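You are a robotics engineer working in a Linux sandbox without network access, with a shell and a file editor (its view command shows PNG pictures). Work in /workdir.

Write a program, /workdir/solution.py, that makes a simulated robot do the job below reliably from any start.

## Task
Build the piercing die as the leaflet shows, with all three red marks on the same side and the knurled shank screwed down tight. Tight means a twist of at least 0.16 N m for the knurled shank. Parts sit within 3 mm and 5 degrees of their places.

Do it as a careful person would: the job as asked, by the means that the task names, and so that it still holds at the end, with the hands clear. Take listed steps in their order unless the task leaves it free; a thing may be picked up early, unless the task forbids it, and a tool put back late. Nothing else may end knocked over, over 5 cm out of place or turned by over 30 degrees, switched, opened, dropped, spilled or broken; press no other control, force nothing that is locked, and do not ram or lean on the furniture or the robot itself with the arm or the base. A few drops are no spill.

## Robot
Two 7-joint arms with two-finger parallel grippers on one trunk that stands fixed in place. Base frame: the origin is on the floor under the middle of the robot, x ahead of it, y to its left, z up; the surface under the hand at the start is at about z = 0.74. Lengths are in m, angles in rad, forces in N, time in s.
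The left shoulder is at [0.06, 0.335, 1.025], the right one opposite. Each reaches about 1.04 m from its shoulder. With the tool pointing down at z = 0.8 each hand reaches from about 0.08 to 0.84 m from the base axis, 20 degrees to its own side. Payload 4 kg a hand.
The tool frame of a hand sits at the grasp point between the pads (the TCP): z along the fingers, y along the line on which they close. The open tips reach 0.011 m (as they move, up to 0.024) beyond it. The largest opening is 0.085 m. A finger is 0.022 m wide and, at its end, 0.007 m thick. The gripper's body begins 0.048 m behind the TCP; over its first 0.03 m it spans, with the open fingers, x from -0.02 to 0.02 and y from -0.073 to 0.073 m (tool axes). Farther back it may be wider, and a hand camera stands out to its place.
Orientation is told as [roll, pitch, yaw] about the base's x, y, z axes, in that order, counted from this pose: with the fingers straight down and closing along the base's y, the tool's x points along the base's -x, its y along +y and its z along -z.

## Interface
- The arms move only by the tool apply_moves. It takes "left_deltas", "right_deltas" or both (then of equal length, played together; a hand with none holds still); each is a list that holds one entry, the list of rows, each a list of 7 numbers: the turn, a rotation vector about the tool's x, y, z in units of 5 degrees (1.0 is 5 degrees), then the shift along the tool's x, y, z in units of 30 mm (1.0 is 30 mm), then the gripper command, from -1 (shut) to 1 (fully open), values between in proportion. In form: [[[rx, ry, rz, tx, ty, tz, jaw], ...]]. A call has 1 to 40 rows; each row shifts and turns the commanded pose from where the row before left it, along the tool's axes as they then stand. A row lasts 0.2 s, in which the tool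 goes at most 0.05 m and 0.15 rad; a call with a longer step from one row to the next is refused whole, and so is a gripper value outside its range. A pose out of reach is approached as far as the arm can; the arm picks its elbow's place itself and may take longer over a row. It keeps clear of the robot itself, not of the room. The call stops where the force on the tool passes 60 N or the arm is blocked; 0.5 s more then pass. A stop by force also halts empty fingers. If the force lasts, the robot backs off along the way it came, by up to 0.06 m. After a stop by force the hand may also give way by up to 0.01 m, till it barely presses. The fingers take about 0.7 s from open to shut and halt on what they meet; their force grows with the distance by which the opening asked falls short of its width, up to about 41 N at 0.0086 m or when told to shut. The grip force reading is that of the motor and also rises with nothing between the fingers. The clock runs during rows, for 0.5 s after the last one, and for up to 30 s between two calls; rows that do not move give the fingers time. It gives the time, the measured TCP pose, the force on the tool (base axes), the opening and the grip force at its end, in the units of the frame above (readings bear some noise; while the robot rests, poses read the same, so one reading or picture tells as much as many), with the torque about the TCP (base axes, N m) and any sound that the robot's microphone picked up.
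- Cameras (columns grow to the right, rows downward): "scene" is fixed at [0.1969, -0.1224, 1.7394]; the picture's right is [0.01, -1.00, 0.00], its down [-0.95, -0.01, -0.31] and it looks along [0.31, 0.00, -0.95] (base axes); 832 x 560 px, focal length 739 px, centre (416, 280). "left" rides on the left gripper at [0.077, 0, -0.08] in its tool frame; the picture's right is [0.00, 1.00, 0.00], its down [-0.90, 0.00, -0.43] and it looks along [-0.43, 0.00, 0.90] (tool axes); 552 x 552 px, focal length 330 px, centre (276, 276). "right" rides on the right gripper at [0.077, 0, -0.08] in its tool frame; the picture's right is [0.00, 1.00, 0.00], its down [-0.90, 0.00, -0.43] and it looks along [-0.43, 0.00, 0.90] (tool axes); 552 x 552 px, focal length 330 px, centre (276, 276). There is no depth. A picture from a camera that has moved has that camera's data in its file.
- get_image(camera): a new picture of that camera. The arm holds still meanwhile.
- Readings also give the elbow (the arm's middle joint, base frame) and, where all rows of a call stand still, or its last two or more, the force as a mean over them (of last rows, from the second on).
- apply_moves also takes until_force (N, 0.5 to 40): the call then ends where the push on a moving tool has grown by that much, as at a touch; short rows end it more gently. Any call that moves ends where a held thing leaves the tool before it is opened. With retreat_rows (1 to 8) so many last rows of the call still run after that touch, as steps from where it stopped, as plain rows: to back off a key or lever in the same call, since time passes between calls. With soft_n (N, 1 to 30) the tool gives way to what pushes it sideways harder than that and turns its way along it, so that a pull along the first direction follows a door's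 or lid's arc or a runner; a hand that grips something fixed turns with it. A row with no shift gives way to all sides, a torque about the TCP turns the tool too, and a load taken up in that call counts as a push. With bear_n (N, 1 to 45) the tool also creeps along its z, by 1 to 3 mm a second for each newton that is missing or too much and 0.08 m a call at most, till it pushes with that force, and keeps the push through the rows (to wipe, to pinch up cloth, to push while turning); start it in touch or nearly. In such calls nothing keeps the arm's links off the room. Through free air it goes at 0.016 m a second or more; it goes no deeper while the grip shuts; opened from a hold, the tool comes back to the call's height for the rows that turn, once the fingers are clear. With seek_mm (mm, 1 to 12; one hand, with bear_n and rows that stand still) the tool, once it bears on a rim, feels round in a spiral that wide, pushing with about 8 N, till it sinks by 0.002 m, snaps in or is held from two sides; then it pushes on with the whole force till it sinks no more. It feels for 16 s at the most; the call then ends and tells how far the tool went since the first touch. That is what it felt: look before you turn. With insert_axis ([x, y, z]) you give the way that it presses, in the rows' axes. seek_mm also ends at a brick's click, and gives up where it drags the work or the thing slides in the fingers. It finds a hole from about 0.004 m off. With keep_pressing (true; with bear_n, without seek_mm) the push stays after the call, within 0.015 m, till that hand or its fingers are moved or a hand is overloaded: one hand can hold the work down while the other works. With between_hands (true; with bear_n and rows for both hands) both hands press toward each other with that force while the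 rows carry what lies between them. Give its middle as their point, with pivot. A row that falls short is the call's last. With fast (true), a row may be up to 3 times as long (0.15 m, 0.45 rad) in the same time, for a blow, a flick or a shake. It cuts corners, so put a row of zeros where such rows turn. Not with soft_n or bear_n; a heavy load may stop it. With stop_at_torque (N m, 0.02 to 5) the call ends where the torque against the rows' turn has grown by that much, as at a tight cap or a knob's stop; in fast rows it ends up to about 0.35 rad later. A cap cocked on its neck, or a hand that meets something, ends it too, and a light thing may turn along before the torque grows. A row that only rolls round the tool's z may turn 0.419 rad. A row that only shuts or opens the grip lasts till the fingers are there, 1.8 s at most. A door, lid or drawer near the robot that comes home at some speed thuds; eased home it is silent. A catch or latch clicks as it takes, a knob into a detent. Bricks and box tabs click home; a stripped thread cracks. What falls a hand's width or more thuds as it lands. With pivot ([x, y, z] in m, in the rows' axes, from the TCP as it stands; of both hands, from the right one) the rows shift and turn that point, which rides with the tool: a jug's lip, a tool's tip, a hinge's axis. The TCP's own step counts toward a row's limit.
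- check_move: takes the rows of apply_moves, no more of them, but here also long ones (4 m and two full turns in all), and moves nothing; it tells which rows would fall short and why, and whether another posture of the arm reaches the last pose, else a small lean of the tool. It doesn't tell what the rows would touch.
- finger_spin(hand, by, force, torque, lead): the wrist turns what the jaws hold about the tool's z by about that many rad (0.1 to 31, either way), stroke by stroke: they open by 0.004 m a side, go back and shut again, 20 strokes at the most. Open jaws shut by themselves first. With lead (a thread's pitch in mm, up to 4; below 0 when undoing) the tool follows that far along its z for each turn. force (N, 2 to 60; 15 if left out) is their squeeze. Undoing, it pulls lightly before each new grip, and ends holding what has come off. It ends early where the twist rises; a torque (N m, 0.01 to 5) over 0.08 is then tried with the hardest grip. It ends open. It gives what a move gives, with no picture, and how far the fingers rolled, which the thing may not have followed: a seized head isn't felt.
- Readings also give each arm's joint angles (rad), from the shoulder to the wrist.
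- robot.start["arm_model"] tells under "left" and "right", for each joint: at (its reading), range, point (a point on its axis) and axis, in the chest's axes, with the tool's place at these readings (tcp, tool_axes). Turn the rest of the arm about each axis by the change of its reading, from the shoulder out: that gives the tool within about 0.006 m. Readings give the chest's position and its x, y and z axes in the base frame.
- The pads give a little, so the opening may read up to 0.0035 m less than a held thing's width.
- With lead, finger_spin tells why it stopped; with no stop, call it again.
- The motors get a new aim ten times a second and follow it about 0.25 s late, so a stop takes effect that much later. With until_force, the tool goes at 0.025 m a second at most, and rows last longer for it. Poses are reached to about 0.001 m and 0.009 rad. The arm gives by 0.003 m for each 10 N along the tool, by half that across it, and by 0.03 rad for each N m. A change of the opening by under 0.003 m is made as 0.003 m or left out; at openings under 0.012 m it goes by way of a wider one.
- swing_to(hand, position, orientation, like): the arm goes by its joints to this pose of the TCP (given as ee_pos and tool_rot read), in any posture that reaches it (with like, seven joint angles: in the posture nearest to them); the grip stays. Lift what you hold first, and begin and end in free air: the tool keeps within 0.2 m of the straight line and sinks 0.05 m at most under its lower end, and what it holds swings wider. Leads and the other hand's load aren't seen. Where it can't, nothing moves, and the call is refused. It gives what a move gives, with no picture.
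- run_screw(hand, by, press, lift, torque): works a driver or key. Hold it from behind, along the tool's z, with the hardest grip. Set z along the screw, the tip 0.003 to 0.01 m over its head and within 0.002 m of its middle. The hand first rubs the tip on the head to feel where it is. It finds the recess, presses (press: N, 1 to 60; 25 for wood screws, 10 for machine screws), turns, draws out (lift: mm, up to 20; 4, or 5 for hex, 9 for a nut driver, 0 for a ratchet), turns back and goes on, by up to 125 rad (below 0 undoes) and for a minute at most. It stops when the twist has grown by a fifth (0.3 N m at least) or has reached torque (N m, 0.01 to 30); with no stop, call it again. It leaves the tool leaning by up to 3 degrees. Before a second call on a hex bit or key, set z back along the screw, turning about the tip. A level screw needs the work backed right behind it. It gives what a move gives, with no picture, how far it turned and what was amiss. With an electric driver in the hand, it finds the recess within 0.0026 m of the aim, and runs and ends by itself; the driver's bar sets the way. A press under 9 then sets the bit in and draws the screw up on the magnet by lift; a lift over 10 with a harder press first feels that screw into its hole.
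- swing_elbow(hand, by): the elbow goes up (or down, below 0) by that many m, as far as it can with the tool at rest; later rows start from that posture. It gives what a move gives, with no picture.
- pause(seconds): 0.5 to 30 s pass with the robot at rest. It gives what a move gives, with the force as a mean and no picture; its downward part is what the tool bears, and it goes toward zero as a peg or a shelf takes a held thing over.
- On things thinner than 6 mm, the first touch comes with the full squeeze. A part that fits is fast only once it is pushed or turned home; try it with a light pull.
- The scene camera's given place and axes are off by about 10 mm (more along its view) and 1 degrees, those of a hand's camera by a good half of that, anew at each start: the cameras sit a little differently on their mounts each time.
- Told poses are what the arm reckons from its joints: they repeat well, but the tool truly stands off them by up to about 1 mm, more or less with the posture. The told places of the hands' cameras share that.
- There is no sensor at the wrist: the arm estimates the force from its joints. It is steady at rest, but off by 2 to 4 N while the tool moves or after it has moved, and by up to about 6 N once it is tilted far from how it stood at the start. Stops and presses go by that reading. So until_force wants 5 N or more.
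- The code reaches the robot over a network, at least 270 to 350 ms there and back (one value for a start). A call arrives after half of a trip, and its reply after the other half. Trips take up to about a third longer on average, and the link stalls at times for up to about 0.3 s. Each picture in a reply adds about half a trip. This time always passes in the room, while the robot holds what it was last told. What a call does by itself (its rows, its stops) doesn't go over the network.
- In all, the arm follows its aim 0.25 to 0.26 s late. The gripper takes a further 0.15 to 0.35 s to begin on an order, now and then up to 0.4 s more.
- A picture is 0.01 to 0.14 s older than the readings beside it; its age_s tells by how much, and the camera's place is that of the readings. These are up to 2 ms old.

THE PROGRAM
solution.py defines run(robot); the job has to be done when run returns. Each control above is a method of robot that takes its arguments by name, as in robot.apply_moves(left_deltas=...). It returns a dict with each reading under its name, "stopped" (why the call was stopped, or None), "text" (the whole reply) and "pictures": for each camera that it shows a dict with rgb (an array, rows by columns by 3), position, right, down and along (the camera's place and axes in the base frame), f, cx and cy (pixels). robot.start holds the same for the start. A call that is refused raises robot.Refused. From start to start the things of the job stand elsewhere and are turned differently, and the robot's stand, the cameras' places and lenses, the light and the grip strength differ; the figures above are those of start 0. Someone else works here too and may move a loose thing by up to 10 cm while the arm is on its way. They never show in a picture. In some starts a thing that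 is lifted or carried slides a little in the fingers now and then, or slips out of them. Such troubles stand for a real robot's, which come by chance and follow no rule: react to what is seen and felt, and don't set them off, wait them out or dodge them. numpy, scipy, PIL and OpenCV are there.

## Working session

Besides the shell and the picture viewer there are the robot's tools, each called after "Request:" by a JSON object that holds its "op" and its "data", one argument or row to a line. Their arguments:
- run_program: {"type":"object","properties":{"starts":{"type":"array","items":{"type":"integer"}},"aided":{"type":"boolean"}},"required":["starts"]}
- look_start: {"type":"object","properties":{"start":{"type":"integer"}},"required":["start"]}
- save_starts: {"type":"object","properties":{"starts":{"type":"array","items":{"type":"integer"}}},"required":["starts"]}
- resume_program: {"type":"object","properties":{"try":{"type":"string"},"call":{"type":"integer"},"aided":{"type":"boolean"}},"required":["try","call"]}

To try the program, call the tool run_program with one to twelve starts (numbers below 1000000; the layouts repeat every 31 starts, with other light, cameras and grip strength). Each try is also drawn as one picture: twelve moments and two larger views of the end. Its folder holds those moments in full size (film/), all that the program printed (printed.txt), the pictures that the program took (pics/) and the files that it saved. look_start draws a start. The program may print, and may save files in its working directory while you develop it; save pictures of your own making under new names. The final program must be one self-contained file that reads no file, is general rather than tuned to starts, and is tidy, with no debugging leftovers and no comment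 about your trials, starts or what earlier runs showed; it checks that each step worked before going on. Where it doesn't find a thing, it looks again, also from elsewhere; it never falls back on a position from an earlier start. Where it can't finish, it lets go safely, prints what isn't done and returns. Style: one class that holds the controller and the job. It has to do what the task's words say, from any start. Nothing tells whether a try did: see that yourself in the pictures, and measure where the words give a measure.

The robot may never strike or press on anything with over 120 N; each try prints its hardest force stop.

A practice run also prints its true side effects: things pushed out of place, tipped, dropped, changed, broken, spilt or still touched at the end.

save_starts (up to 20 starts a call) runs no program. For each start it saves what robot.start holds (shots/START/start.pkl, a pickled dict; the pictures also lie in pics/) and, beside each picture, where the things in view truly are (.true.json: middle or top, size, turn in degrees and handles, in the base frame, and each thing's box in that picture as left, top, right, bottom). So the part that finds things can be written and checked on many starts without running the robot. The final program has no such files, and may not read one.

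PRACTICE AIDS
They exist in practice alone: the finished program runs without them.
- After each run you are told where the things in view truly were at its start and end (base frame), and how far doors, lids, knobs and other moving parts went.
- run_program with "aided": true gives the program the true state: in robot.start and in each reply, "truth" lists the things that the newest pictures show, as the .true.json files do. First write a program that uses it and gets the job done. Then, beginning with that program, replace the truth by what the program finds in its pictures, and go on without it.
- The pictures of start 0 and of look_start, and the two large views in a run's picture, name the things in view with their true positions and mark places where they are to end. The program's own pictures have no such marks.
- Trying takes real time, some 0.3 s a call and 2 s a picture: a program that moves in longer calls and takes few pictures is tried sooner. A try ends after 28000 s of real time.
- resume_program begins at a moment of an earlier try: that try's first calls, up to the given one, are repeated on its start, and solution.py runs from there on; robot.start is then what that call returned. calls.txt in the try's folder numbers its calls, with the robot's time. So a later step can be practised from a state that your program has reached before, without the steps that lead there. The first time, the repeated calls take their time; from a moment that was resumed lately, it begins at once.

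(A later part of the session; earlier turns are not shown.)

```bash
cd /workdir; sed -n 1,420p dev/vision.py
```

```text
"""Build the piercing die of the leaflet with a two-armed robot.

Things are found by matching the edges of simple solid models to the pictures of
the hand cameras, whose mounts are calibrated on the lower die shoe. For every
part a grip is planned that reaches both the part and its seat; the part is
looked at again in the fingers, lowered under a force guard and checked by sight.

Lengths are in millimetres and angles in radians; poses are 4 x 4 matrices in the
base frame. A thing's own frame has its origin at its foot and z up, and its x
points away from the red mark.
"""
import itertools
from contextlib import suppress
from types import SimpleNamespace as Record

import cv2
import numpy as np
from numpy.linalg import inv as inverse, norm
from scipy.spatial.transform import Rotation

TABLE = 740.0
UP = np.array([0.0, 0.0, 1.0])
EASY_PLACE = np.array([480.0, 0.0, TABLE])
PILLAR_PLACES = [(0, -66), (0, 66)]
PUNCH_PLACES = [(8.5, 14.72), (8.5, -14.72), (-17, 0)]

# Least and most of log(red / blue) and of lightness, both relative to the table's.
STEEL = (-0.9, 0.3), (-0.33, 9)
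BLACK = (-0.9, 0), (-0.15, 1.1)
BLUE = (-9, 0), (-0.85, 9)
BRASS = (0.1, 0), (9, 9)
WOOD = (-0.42, 0.2), (0.5, 9)
PAPER = (-9, 0.7), (-0.42, 9)


def shape(solids, colour, holes=(), pocket=None, mark=None, overlap=12):
    """A solid is (half x, half y, bottom, top), or (radius, 0, bottom, top) if it is round.

    A hole is (x, y, z, radius), a pocket (half side, z) and a red mark (x, z).
    The fingers reach over the thing's top by the overlap.
    """
    radius, height = max(np.hypot(a, b) for a, b, _, _ in solids), solids[-1][3]
    return Record(solids=solids, colour=colour, holes=holes, pocket=pocket, mark=mark,
                  overlap=overlap, round=not solids[0][1], height=height, radius=radius,
                  size=np.hypot(radius, height / 2))


SHAPES = {
    "lower die shoe": shape([(51.2, 91.2, 0, 28)], STEEL,
                            [(x, y, 26.7, 10.25) for x, y in PILLAR_PLACES],
                            pocket=(28, 27), mark=(-45, 28)),
    "upper die shoe": shape([(26.9, 87.7, 0, 19.6)], STEEL,
                            [(x, y, z, 12.6) for x, y in PILLAR_PLACES for z in (1.1, 18.5)]
                            + [(x, y, z, 4.5) for x, y in PUNCH_PLACES for z in (0.1, 19.5)]
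                            + [(0, 0, z, 5.1) for z in (0.1, 19.5)],
                            mark=(-27, 10), overlap=20),
    "die block": shape([(26.8, 26.8, 0, 19.8)], BLACK,
                       [(x, y, z, 7.4) for x, y in PUNCH_PLACES for z in (0.1, 19.7)],
                       mark=(-27, 12)),
    "die insert": shape([(6.6, 0, 0.3, 20)], STEEL, [(0, 0, 20, 3.1), (0, 0, 0.3, 3.1)]),
    "guide pillar": shape([(9.9, 0, 1, 123)], STEEL, overlap=28),
    "die spring": shape([(16.8, 0, 0.3, 58)], BLUE, [(0, 0, 58, 10.5), (0, 0, 0.3, 10.5)],
                        overlap=20),
    "guide bush": shape([(12.3, 0, 0.6, 18), (17.5, 0, 18, 28)], BRASS,
                        [(0, 0, 28, 10.3), (0, 0, 0.6, 10.5)], overlap=13),
    "piercing punch": shape([(3, 0, 0, 14), (4.2, 0, 14, 42), (6.25, 0, 42, 52)], BRASS, overlap=14),
    "knurled shank": shape([(4, 0, 0, 18.5), (24.7, 0, 18.5, 26), (13.7, 0, 26, 57.6)], BLACK,
                           overlap=22),
    "pillar board": shape([(64.8, 99.8, 0, 19.7)], WOOD, [(34, y, 19.7, 10.7) for y in (10, 70)]),
    "punch board": shape([(89.7, 104.8, 0, 23.7)], WOOD, [(-50, -62, 23.7, 5.3)]),
    "shoe rest": shape([(32.8, 69.9, 0, 8.2)], WOOD, overlap=6),
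    "rest rail": shape([(32.8, 5.1, 0, 11.7)], WOOD),
    "leaflet": shape([(149, 210, 0, 12)], PAPER),
}

# How the kit is laid out: kind and foot in the frame of the board.
KITS = {
    "pillar board": [("guide pillar", (34, y, 4)) for y in (10, 70)]
    + [("die spring", (x, -62, 20)) for x in (34, -34)]
    + [("guide bush", (-34, y, 20)) for y in (2, 70)],
    "punch board": [("die block", (-50, 55, 24))]
    + [("die insert", (16, y, 24)) for y in (70, 22, -26)]
    + [("piercing punch", (64, y, 4)) for y in (70, 22, -26)],
    "shoe rest": [("rest rail", (0, y, 8)) for y in (-40, 40)],
}
REST_HEIGHT, LEAFLET_SLOPE = 20, np.pi / 3


def step_of(on, places, foot, depth, drops):
    """Where a part's foot belongs on its carrier, how far it is guided on its way down,
    and how much of that it may slide by itself."""
    return Record(on=on, places=places, foot=foot, depth=depth, drops=drops)


# The leaflet's steps in their order.
STEPS = {
    "die block": step_of("lower die shoe", [(0, 0)], 22, 6, [0]),
    "die insert": step_of("die block", PUNCH_PLACES, 0, 20, [13, 16]),
    "guide pillar": step_of("lower die shoe", PILLAR_PLACES, 6, 22, [0]),
    "die spring": step_of("guide pillar", [(0, 0)], 22, 102, [0, 25]),
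    "upper die shoe": step_of("lower die shoe", [(0, 0)], 86, 44, [0]),
    "guide bush": step_of("guide pillar", [(0, 0)], 82, 42, [5, 14, 24]),
    "piercing punch": step_of("upper die shoe", PUNCH_PLACES, -22, 42, [6, 20]),
    "knurled shank": step_of("upper die shoe", [(0, 0)], 18, 2, [0]),
}
THREAD_PITCH, THREAD_LENGTH, TORQUE = 1.5, 6, 0.24

SIDES = {"left": 1, "right": -1}
SHOULDER, UPPER_ARM, FOREARM, WRIST_TO_TOOL = (60, 335, 1025), 421, 314, 309.5
CAMERA = (77, 0, -80)
OPEN, HOVER = 85.0, 45.0
ATTEMPTS = 16
POKES = [(0, 0), (0, 0), (1.5, 0), (-1.5, 0), (0, 1.5), (0, -1.5)]
CALIBRATION_VIEWS = [(-1.5, 170, (0, 0)), (-0.5, 110, (0, 25)), (0.4, 170, (40, -50)),
                     (1.6, 110, (10, 0))]


# ---------------------------------------------------------------- geometry

def first(entry):
    return entry[0]


def turn(x=0.0, y=0.0, z=0.0):
    """The pose that turns by a rotation vector."""
    pose = np.eye(4)
    pose[:3, :3] = cv2.Rodrigues(np.array([x, y, z], float))[0]
    return pose


def shift(x=0.0, y=0.0, z=0.0):
    pose = np.eye(4)
    pose[:3, 3] = x, y, z
    return pose


def shifts(way, lengths):
    return np.array([shift(*way * length) for length in lengths])


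def nudge(values):
    """The motion for three shifts and a rotation vector."""
    return shift(*values[:3]) @ turn(*values[3:])


def apply(pose, points):
    return np.asarray(points, float) @ pose[:3, :3].T + pose[:3, 3]


def rotation_of(pose):
    return Rotation.from_matrix(pose[:3, :3]).as_rotvec()


def yaw_of(pose):
    return np.arctan2(pose[1, 0] - pose[0, 1], pose[0, 0] + pose[1, 1])


def tilt_of(pose):
    return np.arccos(np.clip(pose[2, 2], -1, 1))


def is_near(pose, other, distance, angle):
    error = inverse(pose) @ other
    return norm(error[:3, 3]) < distance and norm(rotation_of(error)) < angle


def wrapped(angle):
    return (angle + np.pi) % (2 * np.pi) - np.pi


def unit(vectors):
    return vectors / (norm(vectors, axis=-1, keepdims=True) + 1e-12)


def grid_around(centre, radius, step):
    ticks = np.arange(-radius, radius + step, step)
    return np.stack(np.meshgrid(ticks, ticks), -1).reshape(-1, 2) + np.asarray(centre)[:2]


def thing(kind, pose, carrier=None):
    """A thing in the room; it moves along with its carrier.

    While it is doubted it has to be looked for, first at its likely poses.
    """
    return Record(kind=kind, shape=SHAPES[kind], pose=pose, carrier=carrier,
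                  home=pose, last_held=None, doubted=False, likely=[])


def kit_on(carrier):
    return [thing(kind, carrier.pose @ shift(*at), carrier) for kind, at in KITS.get(carrier.kind, ())]


def middle(item):
    return item.pose[:3, 3] + item.pose[:3, 2] * item.shape.height / 2


def without(items, *others):
    return [item for item in items if not any(item is other for other in others)]


def of_kind(kind, items):
    return [item for item in items if item.kind == kind]


def distance_to(item, points):
    """Signed distance of points from a thing's solids."""
    x, y, z = apply(inverse(item.pose), points).T
    nearest = np.inf
    for a, b, bottom, top in item.shape.solids:
        sides = [abs(x) - a, abs(y) - b] if b else [np.hypot(x, y) - a]
        over = np.array(sides + [np.maximum(bottom - z, z - top)])
        distance = norm(np.maximum(over, 0), axis=0) + np.minimum(over.max(0), 0)
        nearest = np.minimum(nearest, distance)
    return nearest


def hidden_by(item, points, eye):
    """Which points have one of the thing's solids between them and the eye."""
    start = (points - item.pose[:3, 3]) @ item.pose[:3, :3]
    ray = unit((eye - points) @ item.pose[:3, :3] + 1e-9)
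    hidden = np.zeros(len(start), bool)
    for a, b, bottom, top in item.shape.solids:
        low = (np.array([-a, -b, bottom]) + 0.3 - start) / ray
        high = (np.array([a, b, top]) - 0.3 - start) / ray
        enter, leave = np.minimum(low, high), np.maximum(low, high)
        if not b:
            square = (ray[:, :2] ** 2).sum(1)
            mid = -(ray * start)[:, :2].sum(1) / square
            half = mid ** 2 - ((start[:, :2] ** 2).sum(1) - (a - 0.3) ** 2) / square
            half = np.sqrt(np.maximum(half, 0))
            enter[:, :2], leave[:, :2] = (mid - half)[:, None], (mid + half)[:, None]
        hidden |= np.maximum(enter.max(1), 3) < leave.min(1)
    return hidden


def in_sight(points, eye, items):
    """Which points none of the things hides from the eye."""
    seen, rays = np.ones(len(points), bool), unit(points - eye)
    for item in items:
        way = middle(item) - eye
        if (way @ way - (rays @ way) ** 2 < item.shape.size ** 2).any():
            seen &= ~hidden_by(item, points, eye)
    return seen


def circle_edge(x, y, z, radius):
    """Edge samples are rows of a point and the stretch of edge that it stands for."""
    angle, step = np.linspace(0, 2 * np.pi, int(14 + 1.5 * radius), endpoint=False, retstep=True)
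    cos, sin = radius * np.cos(angle), radius * np.sin(angle)
    return np.array([x + cos, y + sin, z + 0 * angle, -step * sin, step * cos, 0 * angle]).T


def line_edge(start, end):
    way = np.subtract(end, start)
    count = int(np.clip(norm(way) / 2, 2, 24))
    along = (np.arange(count)[:, None] + 0.5) / count
    return np.hstack([start + along * way, np.tile(way / count, (count, 1))])


def rectangle_edges(a, b, z):
    trim = 0.12 * b
    return ([line_edge((s * a, trim - b, z), (s * a, b - trim, z)) for s in (-1, 1)]
            + [line_edge((trim - a, s * b, z), (a - trim, s * b, z)) for s in (-1, 1)])


def outline(item, eye, others=()):
    """The thing's edges as seen from the eye: points, stretches and how clearly each shows.

    Edges with the thing itself on both sides count little, as they often lack contrast.
    """
    local_eye = (eye - item.pose[:3, 3]) @ item.pose[:3, :3]
    edges = [circle_edge(*hole) for hole in item.shape.holes]
    if item.shape.pocket:
        side, z = item.shape.pocket
        edges += rectangle_edges(side, side, z)
    openings = sum(map(len, edges))
    for a, b, bottom, top in item.shape.solids:
        if b:
            edges += rectangle_edges(a, b, top)
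            edges += rectangle_edges(a, b, bottom) if tilt_of(item.pose) > 0.1 else []
            continue
        edges += [circle_edge(0, 0, bottom, a), circle_edge(0, 0, top, a)]
        if norm(local_eye[:2]) > 1.5 * a:
            bearing = np.arctan2(local_eye[1], local_eye[0])
            for side in (-1, 1):
                angle = bearing + side * np.arccos(a / norm(local_eye[:2]))
                x, y = a * np.cos(angle), a * np.sin(angle)
                edges.append(line_edge((x, y, bottom), (x, y, top)))
    edges = np.vstack(edges)
    points, stretches = apply(item.pose, edges[:, :3]), edges[:, 3:] @ item.pose[:3, :3].T
    behind, aside = 3 * points - 2 * eye, 3.5 * unit(np.cross(points - eye, stretches))
    inner = hidden_by(item, behind + aside, eye) & hidden_by(item, behind - aside, eye)
    inner[:openings] = False
    seen = in_sight(points, eye, [item] + without(others, item))
    return points[seen], stretches[seen], np.where(inner, 0.2, 1.0)[seen]


def outlines(items, eye, others):
    return [np.concatenate(column) for column in zip(*(outline(item, eye, others) for item in items))]


def surface(item, scale=1.0):
    """Points all over a thing's surface, or so much nearer to its axis."""
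    edges = []
    for a, b, bottom, top in item.shape.solids:
        for z in np.linspace(bottom, top, 2 + int((top - bottom) / 15)):
            edges += (rectangle_edges(a, b, z) + [line_edge((0, -b, z), (0, b, z))] if b
                      else [circle_edge(0, 0, z, a)])
    return apply(item.pose, np.vstack([edge[::2, :3] for edge in edges]) * (scale, scale, 1))


def surface_balls(item):
    return np.pad(surface(item), [(0, 0), (0, 1)])


def laid(kind, attitude):
    """The pose of a thing turned so, on the plane z = 0 with its middle over the origin."""
    item = thing(kind, attitude)
    lift = -surface(item)[:, 2].min() if tilt_of(attitude) > 0.001 else 0
    return shift(*-middle(item)[:2], lift) @ attitude


def resting_poses(kind):
    """The ways in which a thing lies on level ground, upright first."""
    form, tilts = SHAPES[kind], {0.0}
    if not form.round:
        sides = [turn(*tilt * axis) for axis in np.eye(3)[:2] for tilt in (np.pi / 2, -np.pi / 2)]
        return [laid(kind, attitude) for attitude in [turn()] + sides * (kind in STEPS)]
    rims = [(s * a, z) for a, _, *ends in form.solids for z in ends for s in (-1, 1)]
    hull = cv2.convexHull(np.float32(rims))[:, 0]
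    sides = np.float64(np.roll(hull, -1, axis=0) - hull)
    tilts |= {round(abs(np.arctan2(dz, dr)), 4) for dr, dz in sides if np.hypot(dr, dz) > 16}
    return [laid(kind, turn(y=tilt)) for tilt in sorted(tilts) if tilt < 3 or len(form.solids) > 1]


def fallen_poses(kind):
    """The usual ways for a thing to lie, and the rarer ones: on edge or leaning on something."""
    resting = resting_poses(kind)
    if SHAPES[kind].round:
        return resting, [laid(kind, turn(y=tilt)) for tilt in (0.4, 1.0, 2.3)]
    leaning = [laid(kind, turn(*tilt * axis)) for axis in np.eye(3)[:2]
               for tilt in (-1.2, -0.8, -0.35, 0.35, 0.8, 1.2) if kind in STEPS]
    return resting[:1], resting[2:] + leaning


def like_poses(kind, pose, spins=24):
    """All poses in which a part looks as it does in this one."""
    form = SHAPES[kind]
    if not form.round:
        return pose[None]
    poses = np.array([pose @ turn(z=2 * np.pi * k / spins) for k in range(spins)])
    if len(form.solids) == 1:
        poses = np.vstack([poses, poses @ shift(z=sum(form.solids[0][2:])) @ turn(x=np.pi)])
    return poses


# ---------------------------------------------------------------- pictures

def make_view(picture, mount, blinds=()):
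    """A picture with its camera; blinds are things that hide a part of it."""
    told = shift(*np.multiply(picture["position"], 1000))
    axes = np.c_[picture["right"], picture["down"], picture["along"]]
    told[:3, :3] = Rotation.from_matrix(axes).as_matrix()
    lens = np.array([[picture["f"], 0, picture["cx"] - 0.5],
                     [0, picture["f"], picture["cy"] - 0.5], [0, 0, 1]])
    rgb = cv2.GaussianBlur(np.asarray(picture["rgb"], np.float32) / 255, (0, 0), 0.8)
    lab = cv2.cvtColor(rgb, cv2.COLOR_RGB2Lab) * np.float32([1, 1, 1.4])
    light = lab[..., 0] / max(np.median(lab[..., 0]), 1)
    tint = np.log((rgb[..., 0] + 0.04) / (rgb[..., 2] + 0.04))
    tint -= np.percentile(tint[light >= 0.4 * np.median(light)], 75)
    return Record(told=told, pose=told @ mount, lens=lens, lab=lab, blinds=list(blinds),
                  colour=np.dstack([tint, light]), fresh=np.ones_like(tint))


def project(view, points):
    rays = (points - view.pose[:3, 3]) @ view.pose[:3, :3] @ view.lens.T
    return rays[:, :2] / np.maximum(rays[:, 2:], 1)


def sample(image, pixels):
    pixels = np.float32(pixels)
    return cv2.remap(image, pixels[..., 0], pixels[..., 1], cv2.INTER_CUBIC,
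                     borderMode=cv2.BORDER_REPLICATE)


def in_picture(view, points):
    pixels = project(view, points)
    return ((pixels > 4) & (pixels < np.array(view.lab.shape[1::-1]) - 5)).all(1)


def visible_pixels(view, points, scene):
    """Where those of the points that the camera can see lie in its picture."""
    seen = in_picture(view, points) & in_sight(points, view.pose[:3, 3], scene + view.blinds)
    return project(view, points[seen])


def discounting(view, scene, cover=()):
    """The view in which the edges of known things count little, unless they are covered."""
    points, stretches, _ = outlines(scene, view.pose[:3, 3], [*scene, *cover])
    inside = in_picture(view, points)
    ends = [project(view, (points + side * stretches)[inside]) for side in (-0.5, 0.5)]
    fresh = cv2.polylines(view.fresh.copy(), np.int32(np.rint(np.stack(ends, 1))), False, 0.3, 3)
    return Record(**{**vars(view), "fresh": fresh})


def discounting_print(view, scene):
    """The view in which the leaflet's drawings count little."""
    rows, columns = np.indices(view.fresh.shape).reshape(2, -1)
    far = apply(view.pose, 3000 * np.c_[columns, rows, np.ones(len(rows))] @ inverse(view.lens).T)
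    beside = in_sight(far, view.pose[:3, 3], of_kind("leaflet", scene))
    return Record(**{**vars(view), "fresh": np.float32(0.5 + 0.5 * beside).reshape(view.fresh.shape)})


def match_edges(view, items, scene, reach):
    """For each visible model edge, the picture's edge within so many pixels across it."""
    edges = outlines(items, view.pose[:3, 3], scene + view.blinds)
    inside = in_picture(view, edges[0])
    if inside.sum() < 8:
        return None
    points, stretches, weights = (column[inside] for column in edges)
```

```bash
cd /workdir; sed -n 420,730p dev/vision.py
```

```text
    points, stretches, weights = (column[inside] for column in edges)
    pixels = project(view, points)
    along = project(view, points + stretches) - pixels
    closeness = np.maximum(1, 150 / norm(points - view.pose[:3, 3], axis=1, keepdims=True))
    lengths, along = weights * norm(along / closeness, axis=1), unit(along) * closeness
    across = along[:, ::-1] * (-1, 1)
    steps = np.arange(-reach - 0.75, reach + 0.8, 0.25)
    track = pixels[:, None] + steps[:, None] * across[:, None]
    lanes = [sample(view.lab, track + k * along[:, None]) for k in (-1.25, 0, 1.25)]
    profile = sum(lanes) / 3
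    slope = norm(profile[:, 4:] - profile[:, :-4], axis=2)
    askew = norm(lanes[2] - lanes[0], axis=2)[:, 3:-3] / 2.5
    before, here, after, steps = slope[:, :-2], slope[:, 1:-1], slope[:, 2:], steps[3:-3]
    peaks = np.where((here >= before) & (here >= after), np.maximum(here - 1.5 * askew, 0), 0)
    best = np.arange(len(points)), (np.sqrt(peaks) * np.exp(-0.4 * (steps / reach) ** 2)).argmax(1)
    bend = np.minimum(before[best] - 2 * here[best] + after[best], -1e-6)
    offset = steps[best[1]] + np.clip(0.125 * (before[best] - after[best]) / bend, -0.2, 0.2)
    found = pixels + offset[:, None] * across
    strength = np.clip((peaks[best] - 0.5) / 1.5, 0, 1) * sample(view.fresh, found[None])[0]
    return Record(points=points, across=across / closeness ** 2, found=found, lengths=lengths,
                  strength=strength)


def support(view, items, scene):
    """The share of the things' visible outline that the picture bears out."""
    match = match_edges(view, items, scene, 1.5)
    return float(match.strength @ match.lengths / max(match.lengths.sum(), 30)) if match else 0.0


def evidence(view, item, scene):
    """The length of a thing's outline that the picture bears out, less that which it lacks."""
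    match = match_edges(view, [item], scene, 1.25)
    return float((2 * match.strength - 1) @ match.lengths) if match else 0.0


def has_colour(values, colour):
    return ((values >= colour[0]) & (values <= colour[1])).all(-1)


def colour_share(view, points, scene, colour):
    pixels = visible_pixels(view, points, scene)
    return has_colour(sample(view.colour, pixels[None]), colour).mean() if len(pixels) else 1.0


def likeness(view, items, scene):
    """From 0 to 1, how well outline and colour show the things where they are thought to be."""
    main = items[0]
    colour = colour_share(view, surface(main, 0.75), without(scene, main), main.shape.colour)
    return support(view, items, scene) * min(1.0, 0.85 + colour)


def mark_share(view, item, scene):
    """How much of the thing's red mark shows in its place."""
    x, z = item.shape.mark
    pixels = visible_pixels(view, apply(item.pose, line_edge((x, -12, z), (x, 12, z))[:, :3]),
                            scene + [item])
    if not len(pixels):
        return 0.0
    _, red, yellow = sample(view.lab, pixels[None])[0].T
    return np.mean((red > 10) & (red > 0.6 * yellow))


def solve(misfit, values, spread, matches, scale):
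    """Robust least squares on edge misfits, held near zero by the values' spread."""
    spread = np.maximum(spread, 1e-6)
    trust = np.concatenate([match.strength * np.minimum(match.lengths / 6, 0.6) for match in matches])
    for _ in range(3):
        error = misfit(values)
        slope = np.array([misfit(values + step) - error for step in np.diag(spread * 1e-3)]).T * 1e3
        weight = trust / (1 + (error / scale) ** 2)
        matrix = slope.T @ (weight[:, None] * slope) + np.eye(len(values))
        pull = slope.T @ (weight * error) + values / spread
        values = values - spread * np.linalg.solve(matrix, pull)
    return values


def misfit_of(view, match, motion):
    return ((project(view, apply(motion, match.points)) - match.found) * match.across).sum(1)


def refine(views, items, scene, spread, frame=None, reaches=(6, 4, 2.5, 1.5)):
    """Move things as one body onto the pictures' edges, and return their likeness.

    spread tells how far they may shift along and turn about the frame's axes.
    """
    frame = shift(*middle(items[0])) if frame is None else frame
    values = np.zeros(6)
    for reach in reaches:
        pairs = [(view, match) for view in views if (match := match_edges(view, items, scene, reach))]
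        if not pairs:
            return 0.0
        undo = inverse(frame @ nudge(values))
        values = solve(lambda v: np.concatenate([misfit_of(*pair, frame @ nudge(v) @ undo)
                                                 for pair in pairs]),
                       values, spread, [match for _, match in pairs], max(0.5, reach / 3))
        for item in items:
            item.pose = frame @ nudge(values) @ undo @ item.pose
    return min(likeness(view, items, scene) for view in views)


def turned_to_mark(views, item, pose, scene):
    """Of a marked plate's like turns about a pose, the one that its holes and mark bear out.

    Its two faces look alike, so a fallen plate is taken to have rolled the easiest way.
    """
    def nearness(other):
        return np.diag(inverse(before) @ other.pose)[:3] @ (1, b / a, 1.5)

    def merit(other):
        return 0.003 * nearness(other) + sum(
            support(view, [other], scene) + 0.2 * mark_share(view, other, scene) for view in views)

    a, b, _, top = item.shape.solids[0]
    before, faces = item.pose, [pose]
    if item.last_held is not None:
        before, faces = item.last_held, [pose, pose @ shift(z=top) @ turn(x=np.pi)]
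    angles = np.arange(0, 6, np.pi / 2 if a == b else np.pi)
    best = [max((thing(item.kind, face @ turn(z=angle)) for angle in angles), key=merit) for face in faces]
    return max(best, key=nearness).pose


def find_leaflet(view):
    """The leaflet on its stand, told by its paper and the wood before and beside it; or None."""
    def votes(points, colour):
        points = (places[:, None] + points).reshape(-1, 3)
        pixels = project(view, points).reshape(len(places), -1, 2)
        agree = np.where(has_colour(sample(view.colour, pixels), colour), 1, -1.5)
        return (agree * in_picture(view, points).reshape(agree.shape)).mean(1)

    a, b, _, thickness = SHAPES["leaflet"].solids[0]
    stand = turn(y=-LEAFLET_SLOPE) @ shift(a, 0, -thickness)
    across = np.outer((-1, 1), (30, 90, 150, b - 20, b - 5)).ravel()
    paper = apply(stand, [(up - a, y, thickness) for up in (4, 12, 30, 100, 200) for y in across])
    wood = ([(-x, y, 0) for x in (4, 12, 30) for y in across]
            + [(x, side * (b + y), 0) for x in (0, 30, 60) for y in (20, 80) for side in (-1, 1)])
    places = np.pad(grid_around((900, 0), 320, 8), [(0, 0), (0, 1)], constant_values=TABLE)
    fits = []
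    for yaw in np.arange(-0.6, 0.61, 0.04):
        scores = np.minimum(votes(apply(turn(z=yaw), paper), PAPER), votes(apply(turn(z=yaw), wood), WOOD))
        fits.append((scores.max(), shift(*places[scores.argmax()]) @ turn(z=yaw) @ stand))
    score, pose = max(fits, key=first)
    return thing("leaflet", pose) if score > 0.4 else None


def fit_mount(sightings, scene):
    """The camera mount by which several (view, thing) show one thing on the table, and its pose."""
    matches = [match_edges(view, [item], scene, 1.5) for view, item in sightings]
    guess = sightings[0][1].pose

    def pose_of(values):
        return shift(*guess[:2, 3] + values[6:8], TABLE) @ turn(z=yaw_of(guess) + values[8])

    def misfit(values):
        return np.concatenate([
            misfit_of(Record(pose=view.told @ nudge(values[:6]), lens=view.lens), match,
                      pose_of(values) @ inverse(item.pose))
            for (view, item), match in zip(sightings, matches)])

    values = np.zeros(9)
    for scale in (50, 3, 0.7):
        values = solve(misfit, values, [8, 8, 8, 0.012, 0.012, 0.012, 20, 20, 0.1], matches, scale)
    return Record(mount=nudge(values[:6]), pose=pose_of(values), misfit=np.mean(abs(misfit(values))))


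def plan_view(view, slack):
    """The picture's edges, sorted by direction, as if the camera looked straight down."""
    focal, half = view.lens[0, 0], 450
    axis = view.pose[:3, 2]
    corner = np.clip(focal * axis[:2] / -axis[2], -1.2 * focal, 1.2 * focal) - half
    rays = np.array([[1, 0, corner[0]], [0, 1, corner[1]], [0, 0, -focal]])
    warp = view.lens @ view.pose[:3, :3].T @ rays

    def warped(image):
        return cv2.warpPerspective(image, warp, (2 * half, 2 * half),
                                   flags=cv2.INTER_LINEAR | cv2.WARP_INVERSE_MAP)

    lab = warped(view.lab)
    valid = cv2.erode(np.floor(warped(np.ones_like(view.fresh)) + 0.01), np.ones((5, 5)))
    dx, dy = cv2.Sobel(lab, -1, 1, 0) / 8, cv2.Sobel(lab, -1, 0, 1) / 8
    xx, xy, yy = (np.einsum("ijk,ijk->ij", a, b) for a, b in ((dx, dx), (dx, dy), (dy, dy)))
    size = np.hypot(xx - yy, 2 * xy)
    strength = valid * warped(view.fresh) / (size + 6)
    disc = cv2.getStructuringElement(cv2.MORPH_ELLIPSE, (2 * slack + 1,) * 2)
    edges = []
    for angle in np.float32(np.arange(12) * np.pi / 6):
        agree = (yy - xx) * np.cos(angle) - 2 * xy * np.sin(angle)
        layer = cv2.dilate(strength * np.maximum(agree - 0.6 * size, 0) / 0.4, disc)
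        edges.append(np.pad(cv2.GaussianBlur(layer, (0, 0), 0.7 * slack)[1:-1, 1:-1], 1))
    return Record(focal=focal, corner=corner, edges=np.array(edges))


def levels_under(kind, grid, scene, eye):
    """The levels on which a thing could rest, each with its places of the grid."""
    def at(level):
        return np.c_[grid, np.full(len(grid), level)]

    grid = grid[in_sight(at(TABLE + 10), eye, of_kind("leaflet", scene))]
    levels, bare = [], np.ones(len(grid), bool)
    for plate in scene:
        if kind in STEPS and not plate.shape.round and tilt_of(plate.pose) < 0.05:
            over = distance_to(plate, at(middle(plate)[2])) < 0
            levels.append((plate.pose[2, 3] + round(plate.shape.height), grid[over]))
            bare &= ~over
    if kind == "upper die shoe":
        levels.append((TABLE + REST_HEIGHT, grid))
        for pillar in [item for item in of_kind("guide pillar", scene) if item.last_held is not None][:1]:
            near = distance_to(pillar, at(middle(pillar)[2])) < 100
            levels += [(pillar.pose[2, 3] + share * pillar.shape.height, grid[near]) for share in (0.7, 1)]
    return [level for level in levels + [(TABLE, grid[bare])] if len(level[1])]


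def rough_poses(view, group, attitudes, scene, centre, radius):
    """Poses near the centre at which the outline of group(pose), seen from above, fits best."""
    kind = group(np.eye(4))[0].kind
    form, eye = SHAPES[kind], view.pose[:3, 3]
    step = np.clip(form.radius / 12, 1.5, 5)
    zoom = view.lens[0, 0] / (eye[2] - TABLE)
    flat = plan_view(view, int(np.clip(round(0.7 * step * zoom), 1, 6)))

    def cells(points, places):
        scale = np.float32(flat.focal / np.maximum(eye[2] - points[:, 2], 20))
        return tuple(np.clip(np.float32(points[:, k] - eye[k]) * scale + places[:, k, None] * scale
                             - np.float32(flat.corner[k] - 0.5), 0, len(flat.edges[0]) - 1).astype(np.int32)
                     for k in (1, 0))

    busy = np.min([cv2.dilate(layer, np.ones((int(2.4 * form.size * zoom),) * 2))
                   for layer in np.max(flat.edges.reshape(2, 6, *flat.edges.shape[1:]), 1)], 0) > 0.45
    grid = np.float32(grid_around(centre, radius, step))
    found = []
    for attitude, (level, places) in itertools.product(attitudes, levels_under(kind, grid, scene, eye)):
        places = places[busy[cells(middle(group(shift(z=level) @ attitude)[0])[None], places)][:, 0]]
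        spins = 1 if form.round and abs(attitude[2, 2]) > 0.999 else np.clip(3 * form.size // step, 24, 72)
        for yaw in np.arange(spins if len(places) else 0) * 2 * np.pi / spins:
            items = group(shift(z=level) @ turn(z=yaw) @ attitude)
            points, stretches, weights = outlines(items, UP * (level + 2000), items)
            run = np.cumsum(weights * norm(stretches[:, :2], axis=1) ** 0.5)
            layer = np.int32(np.rint(np.arctan2(stretches[:, 1], stretches[:, 0]) * 12 / np.pi)) % 12
            short_list = places
            for count, kept in ((11, 1500), (80, 100)):
                chosen = np.searchsorted(run, (np.arange(count) + 0.5) / count * run[-1])
                scores = flat.edges[(layer[chosen], *cells(points[chosen], short_list))].mean(1)
                order = np.argsort(-scores)[:kept]
                short_list, scores = short_list[order], scores[order]
            for _ in range(3):
                best = scores.argmax()
                found.append((float(scores[best]), shift(*short_list[best]) @ items[0].pose))
                scores[norm(short_list - short_list[best], axis=1) < 10] = 0
    poses = []
    for score, pose in sorted(found, key=lambda entry: -entry[0])[:200]:
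        if score > 0.25 and not any(is_near(pose, other, 10, 0.3) for other in poses):
            poses.append(pose)
            yield pose


def plausibility(view, items, scene):
    """Less than 1 for things that are mostly hidden or not surrounded by wood."""
    points = outlines(items, view.pose[:3, 3], items)[0]
    seen = len(visible_pixels(view, points, scene)) / max(len(points), 1)
    ring = circle_edge(*middle(items[0])[:2], TABLE, items[0].shape.size + 25)[:, :3]
    return min(1.0, 0.5 + seen) * min(1.0, 0.6 + colour_share(view, ring, scene + items, WOOD))


def is_borne(item, scene):
    """Whether a thing touches the table or another thing, as it must, and is not sunk in it."""
    def heights(points):
        return np.min([points[:, 2] - TABLE] + [distance_to(other, points) for other in scene], axis=0)

    return (heights(surface(item)).min() < 4 and surface(item)[:, 2].min() > TABLE - 4
            and np.mean(heights(surface(item, 0.7)) < -1.5) < 0.4)


def search(views, family, scene, centre, radius):
    """Poses at which pictures show a thing with what it carries, as (quality, pose), best first."""
    def group(pose):
        return [thing(item.kind, pose @ inverse(family[0].pose) @ item.pose) for item in family]

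    def fitted(pose, some_views, spread):
        items = group(pose)
        refine(some_views, items, scene + items, spread, reaches=(9, 6, 4, 2.5, 1.5)[small:])
        return items

    def rated(items, some_views, doubt=0.0):
        shares = [likeness(view, items, scene + items) for view in some_views]
        if (small or kind == "shoe rest") and min(shares) > 0.4:
            shares = [likeness(discounting(view, scene, items), items, scene + items) for view in some_views]
        quality = min(np.mean(shares), min(shares) + 0.08)
        quality *= max(plausibility(view, items, scene) for view in some_views)
        if len(some_views) > 1 and not is_borne(items[0], scene):
            doubt += 0.3
        return quality - doubt, items[0].pose

    kind, small = family[0].kind, family[0].shape.round
    lean = 0.3 if kind in STEPS else 0.03
    level, free = (5, 5, 0, 0, 0, 0.1), (12, 12, 12, lean, lean, 0.1)
    views = [discounting_print(view, scene) for view in views]
    hits, (usual, rare) = [], fallen_poses(kind)
    for attitudes, view in itertools.product((usual, rare), views[::-1]):
        if not attitudes or any(quality > 0.85 for quality, _ in hits):
            break
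        rough = discounting(view, scene) if small else view
        for pose in itertools.islice(rough_poses(rough, group, attitudes, scene, centre, radius), 14):
            if attitudes is usual:
                hits.append(rated(fitted(pose, views, level), views))
                if hits[-1][0] > 0.95:
                    break
                if small and abs(pose[2, 2]) < 0.9 and view is views[-1]:  # it may still have been rolling
                    hits.append(rated(fitted(pose, [view], level), [view], 0.12))
            items = fitted(pose, [view], free)
            if likeness(view, items, scene + items) > 0.5:
                hits.append(rated(fitted(items[0].pose, views, free), views, 0.05))
    return sorted(hits, key=lambda hit: -hit[0])
```

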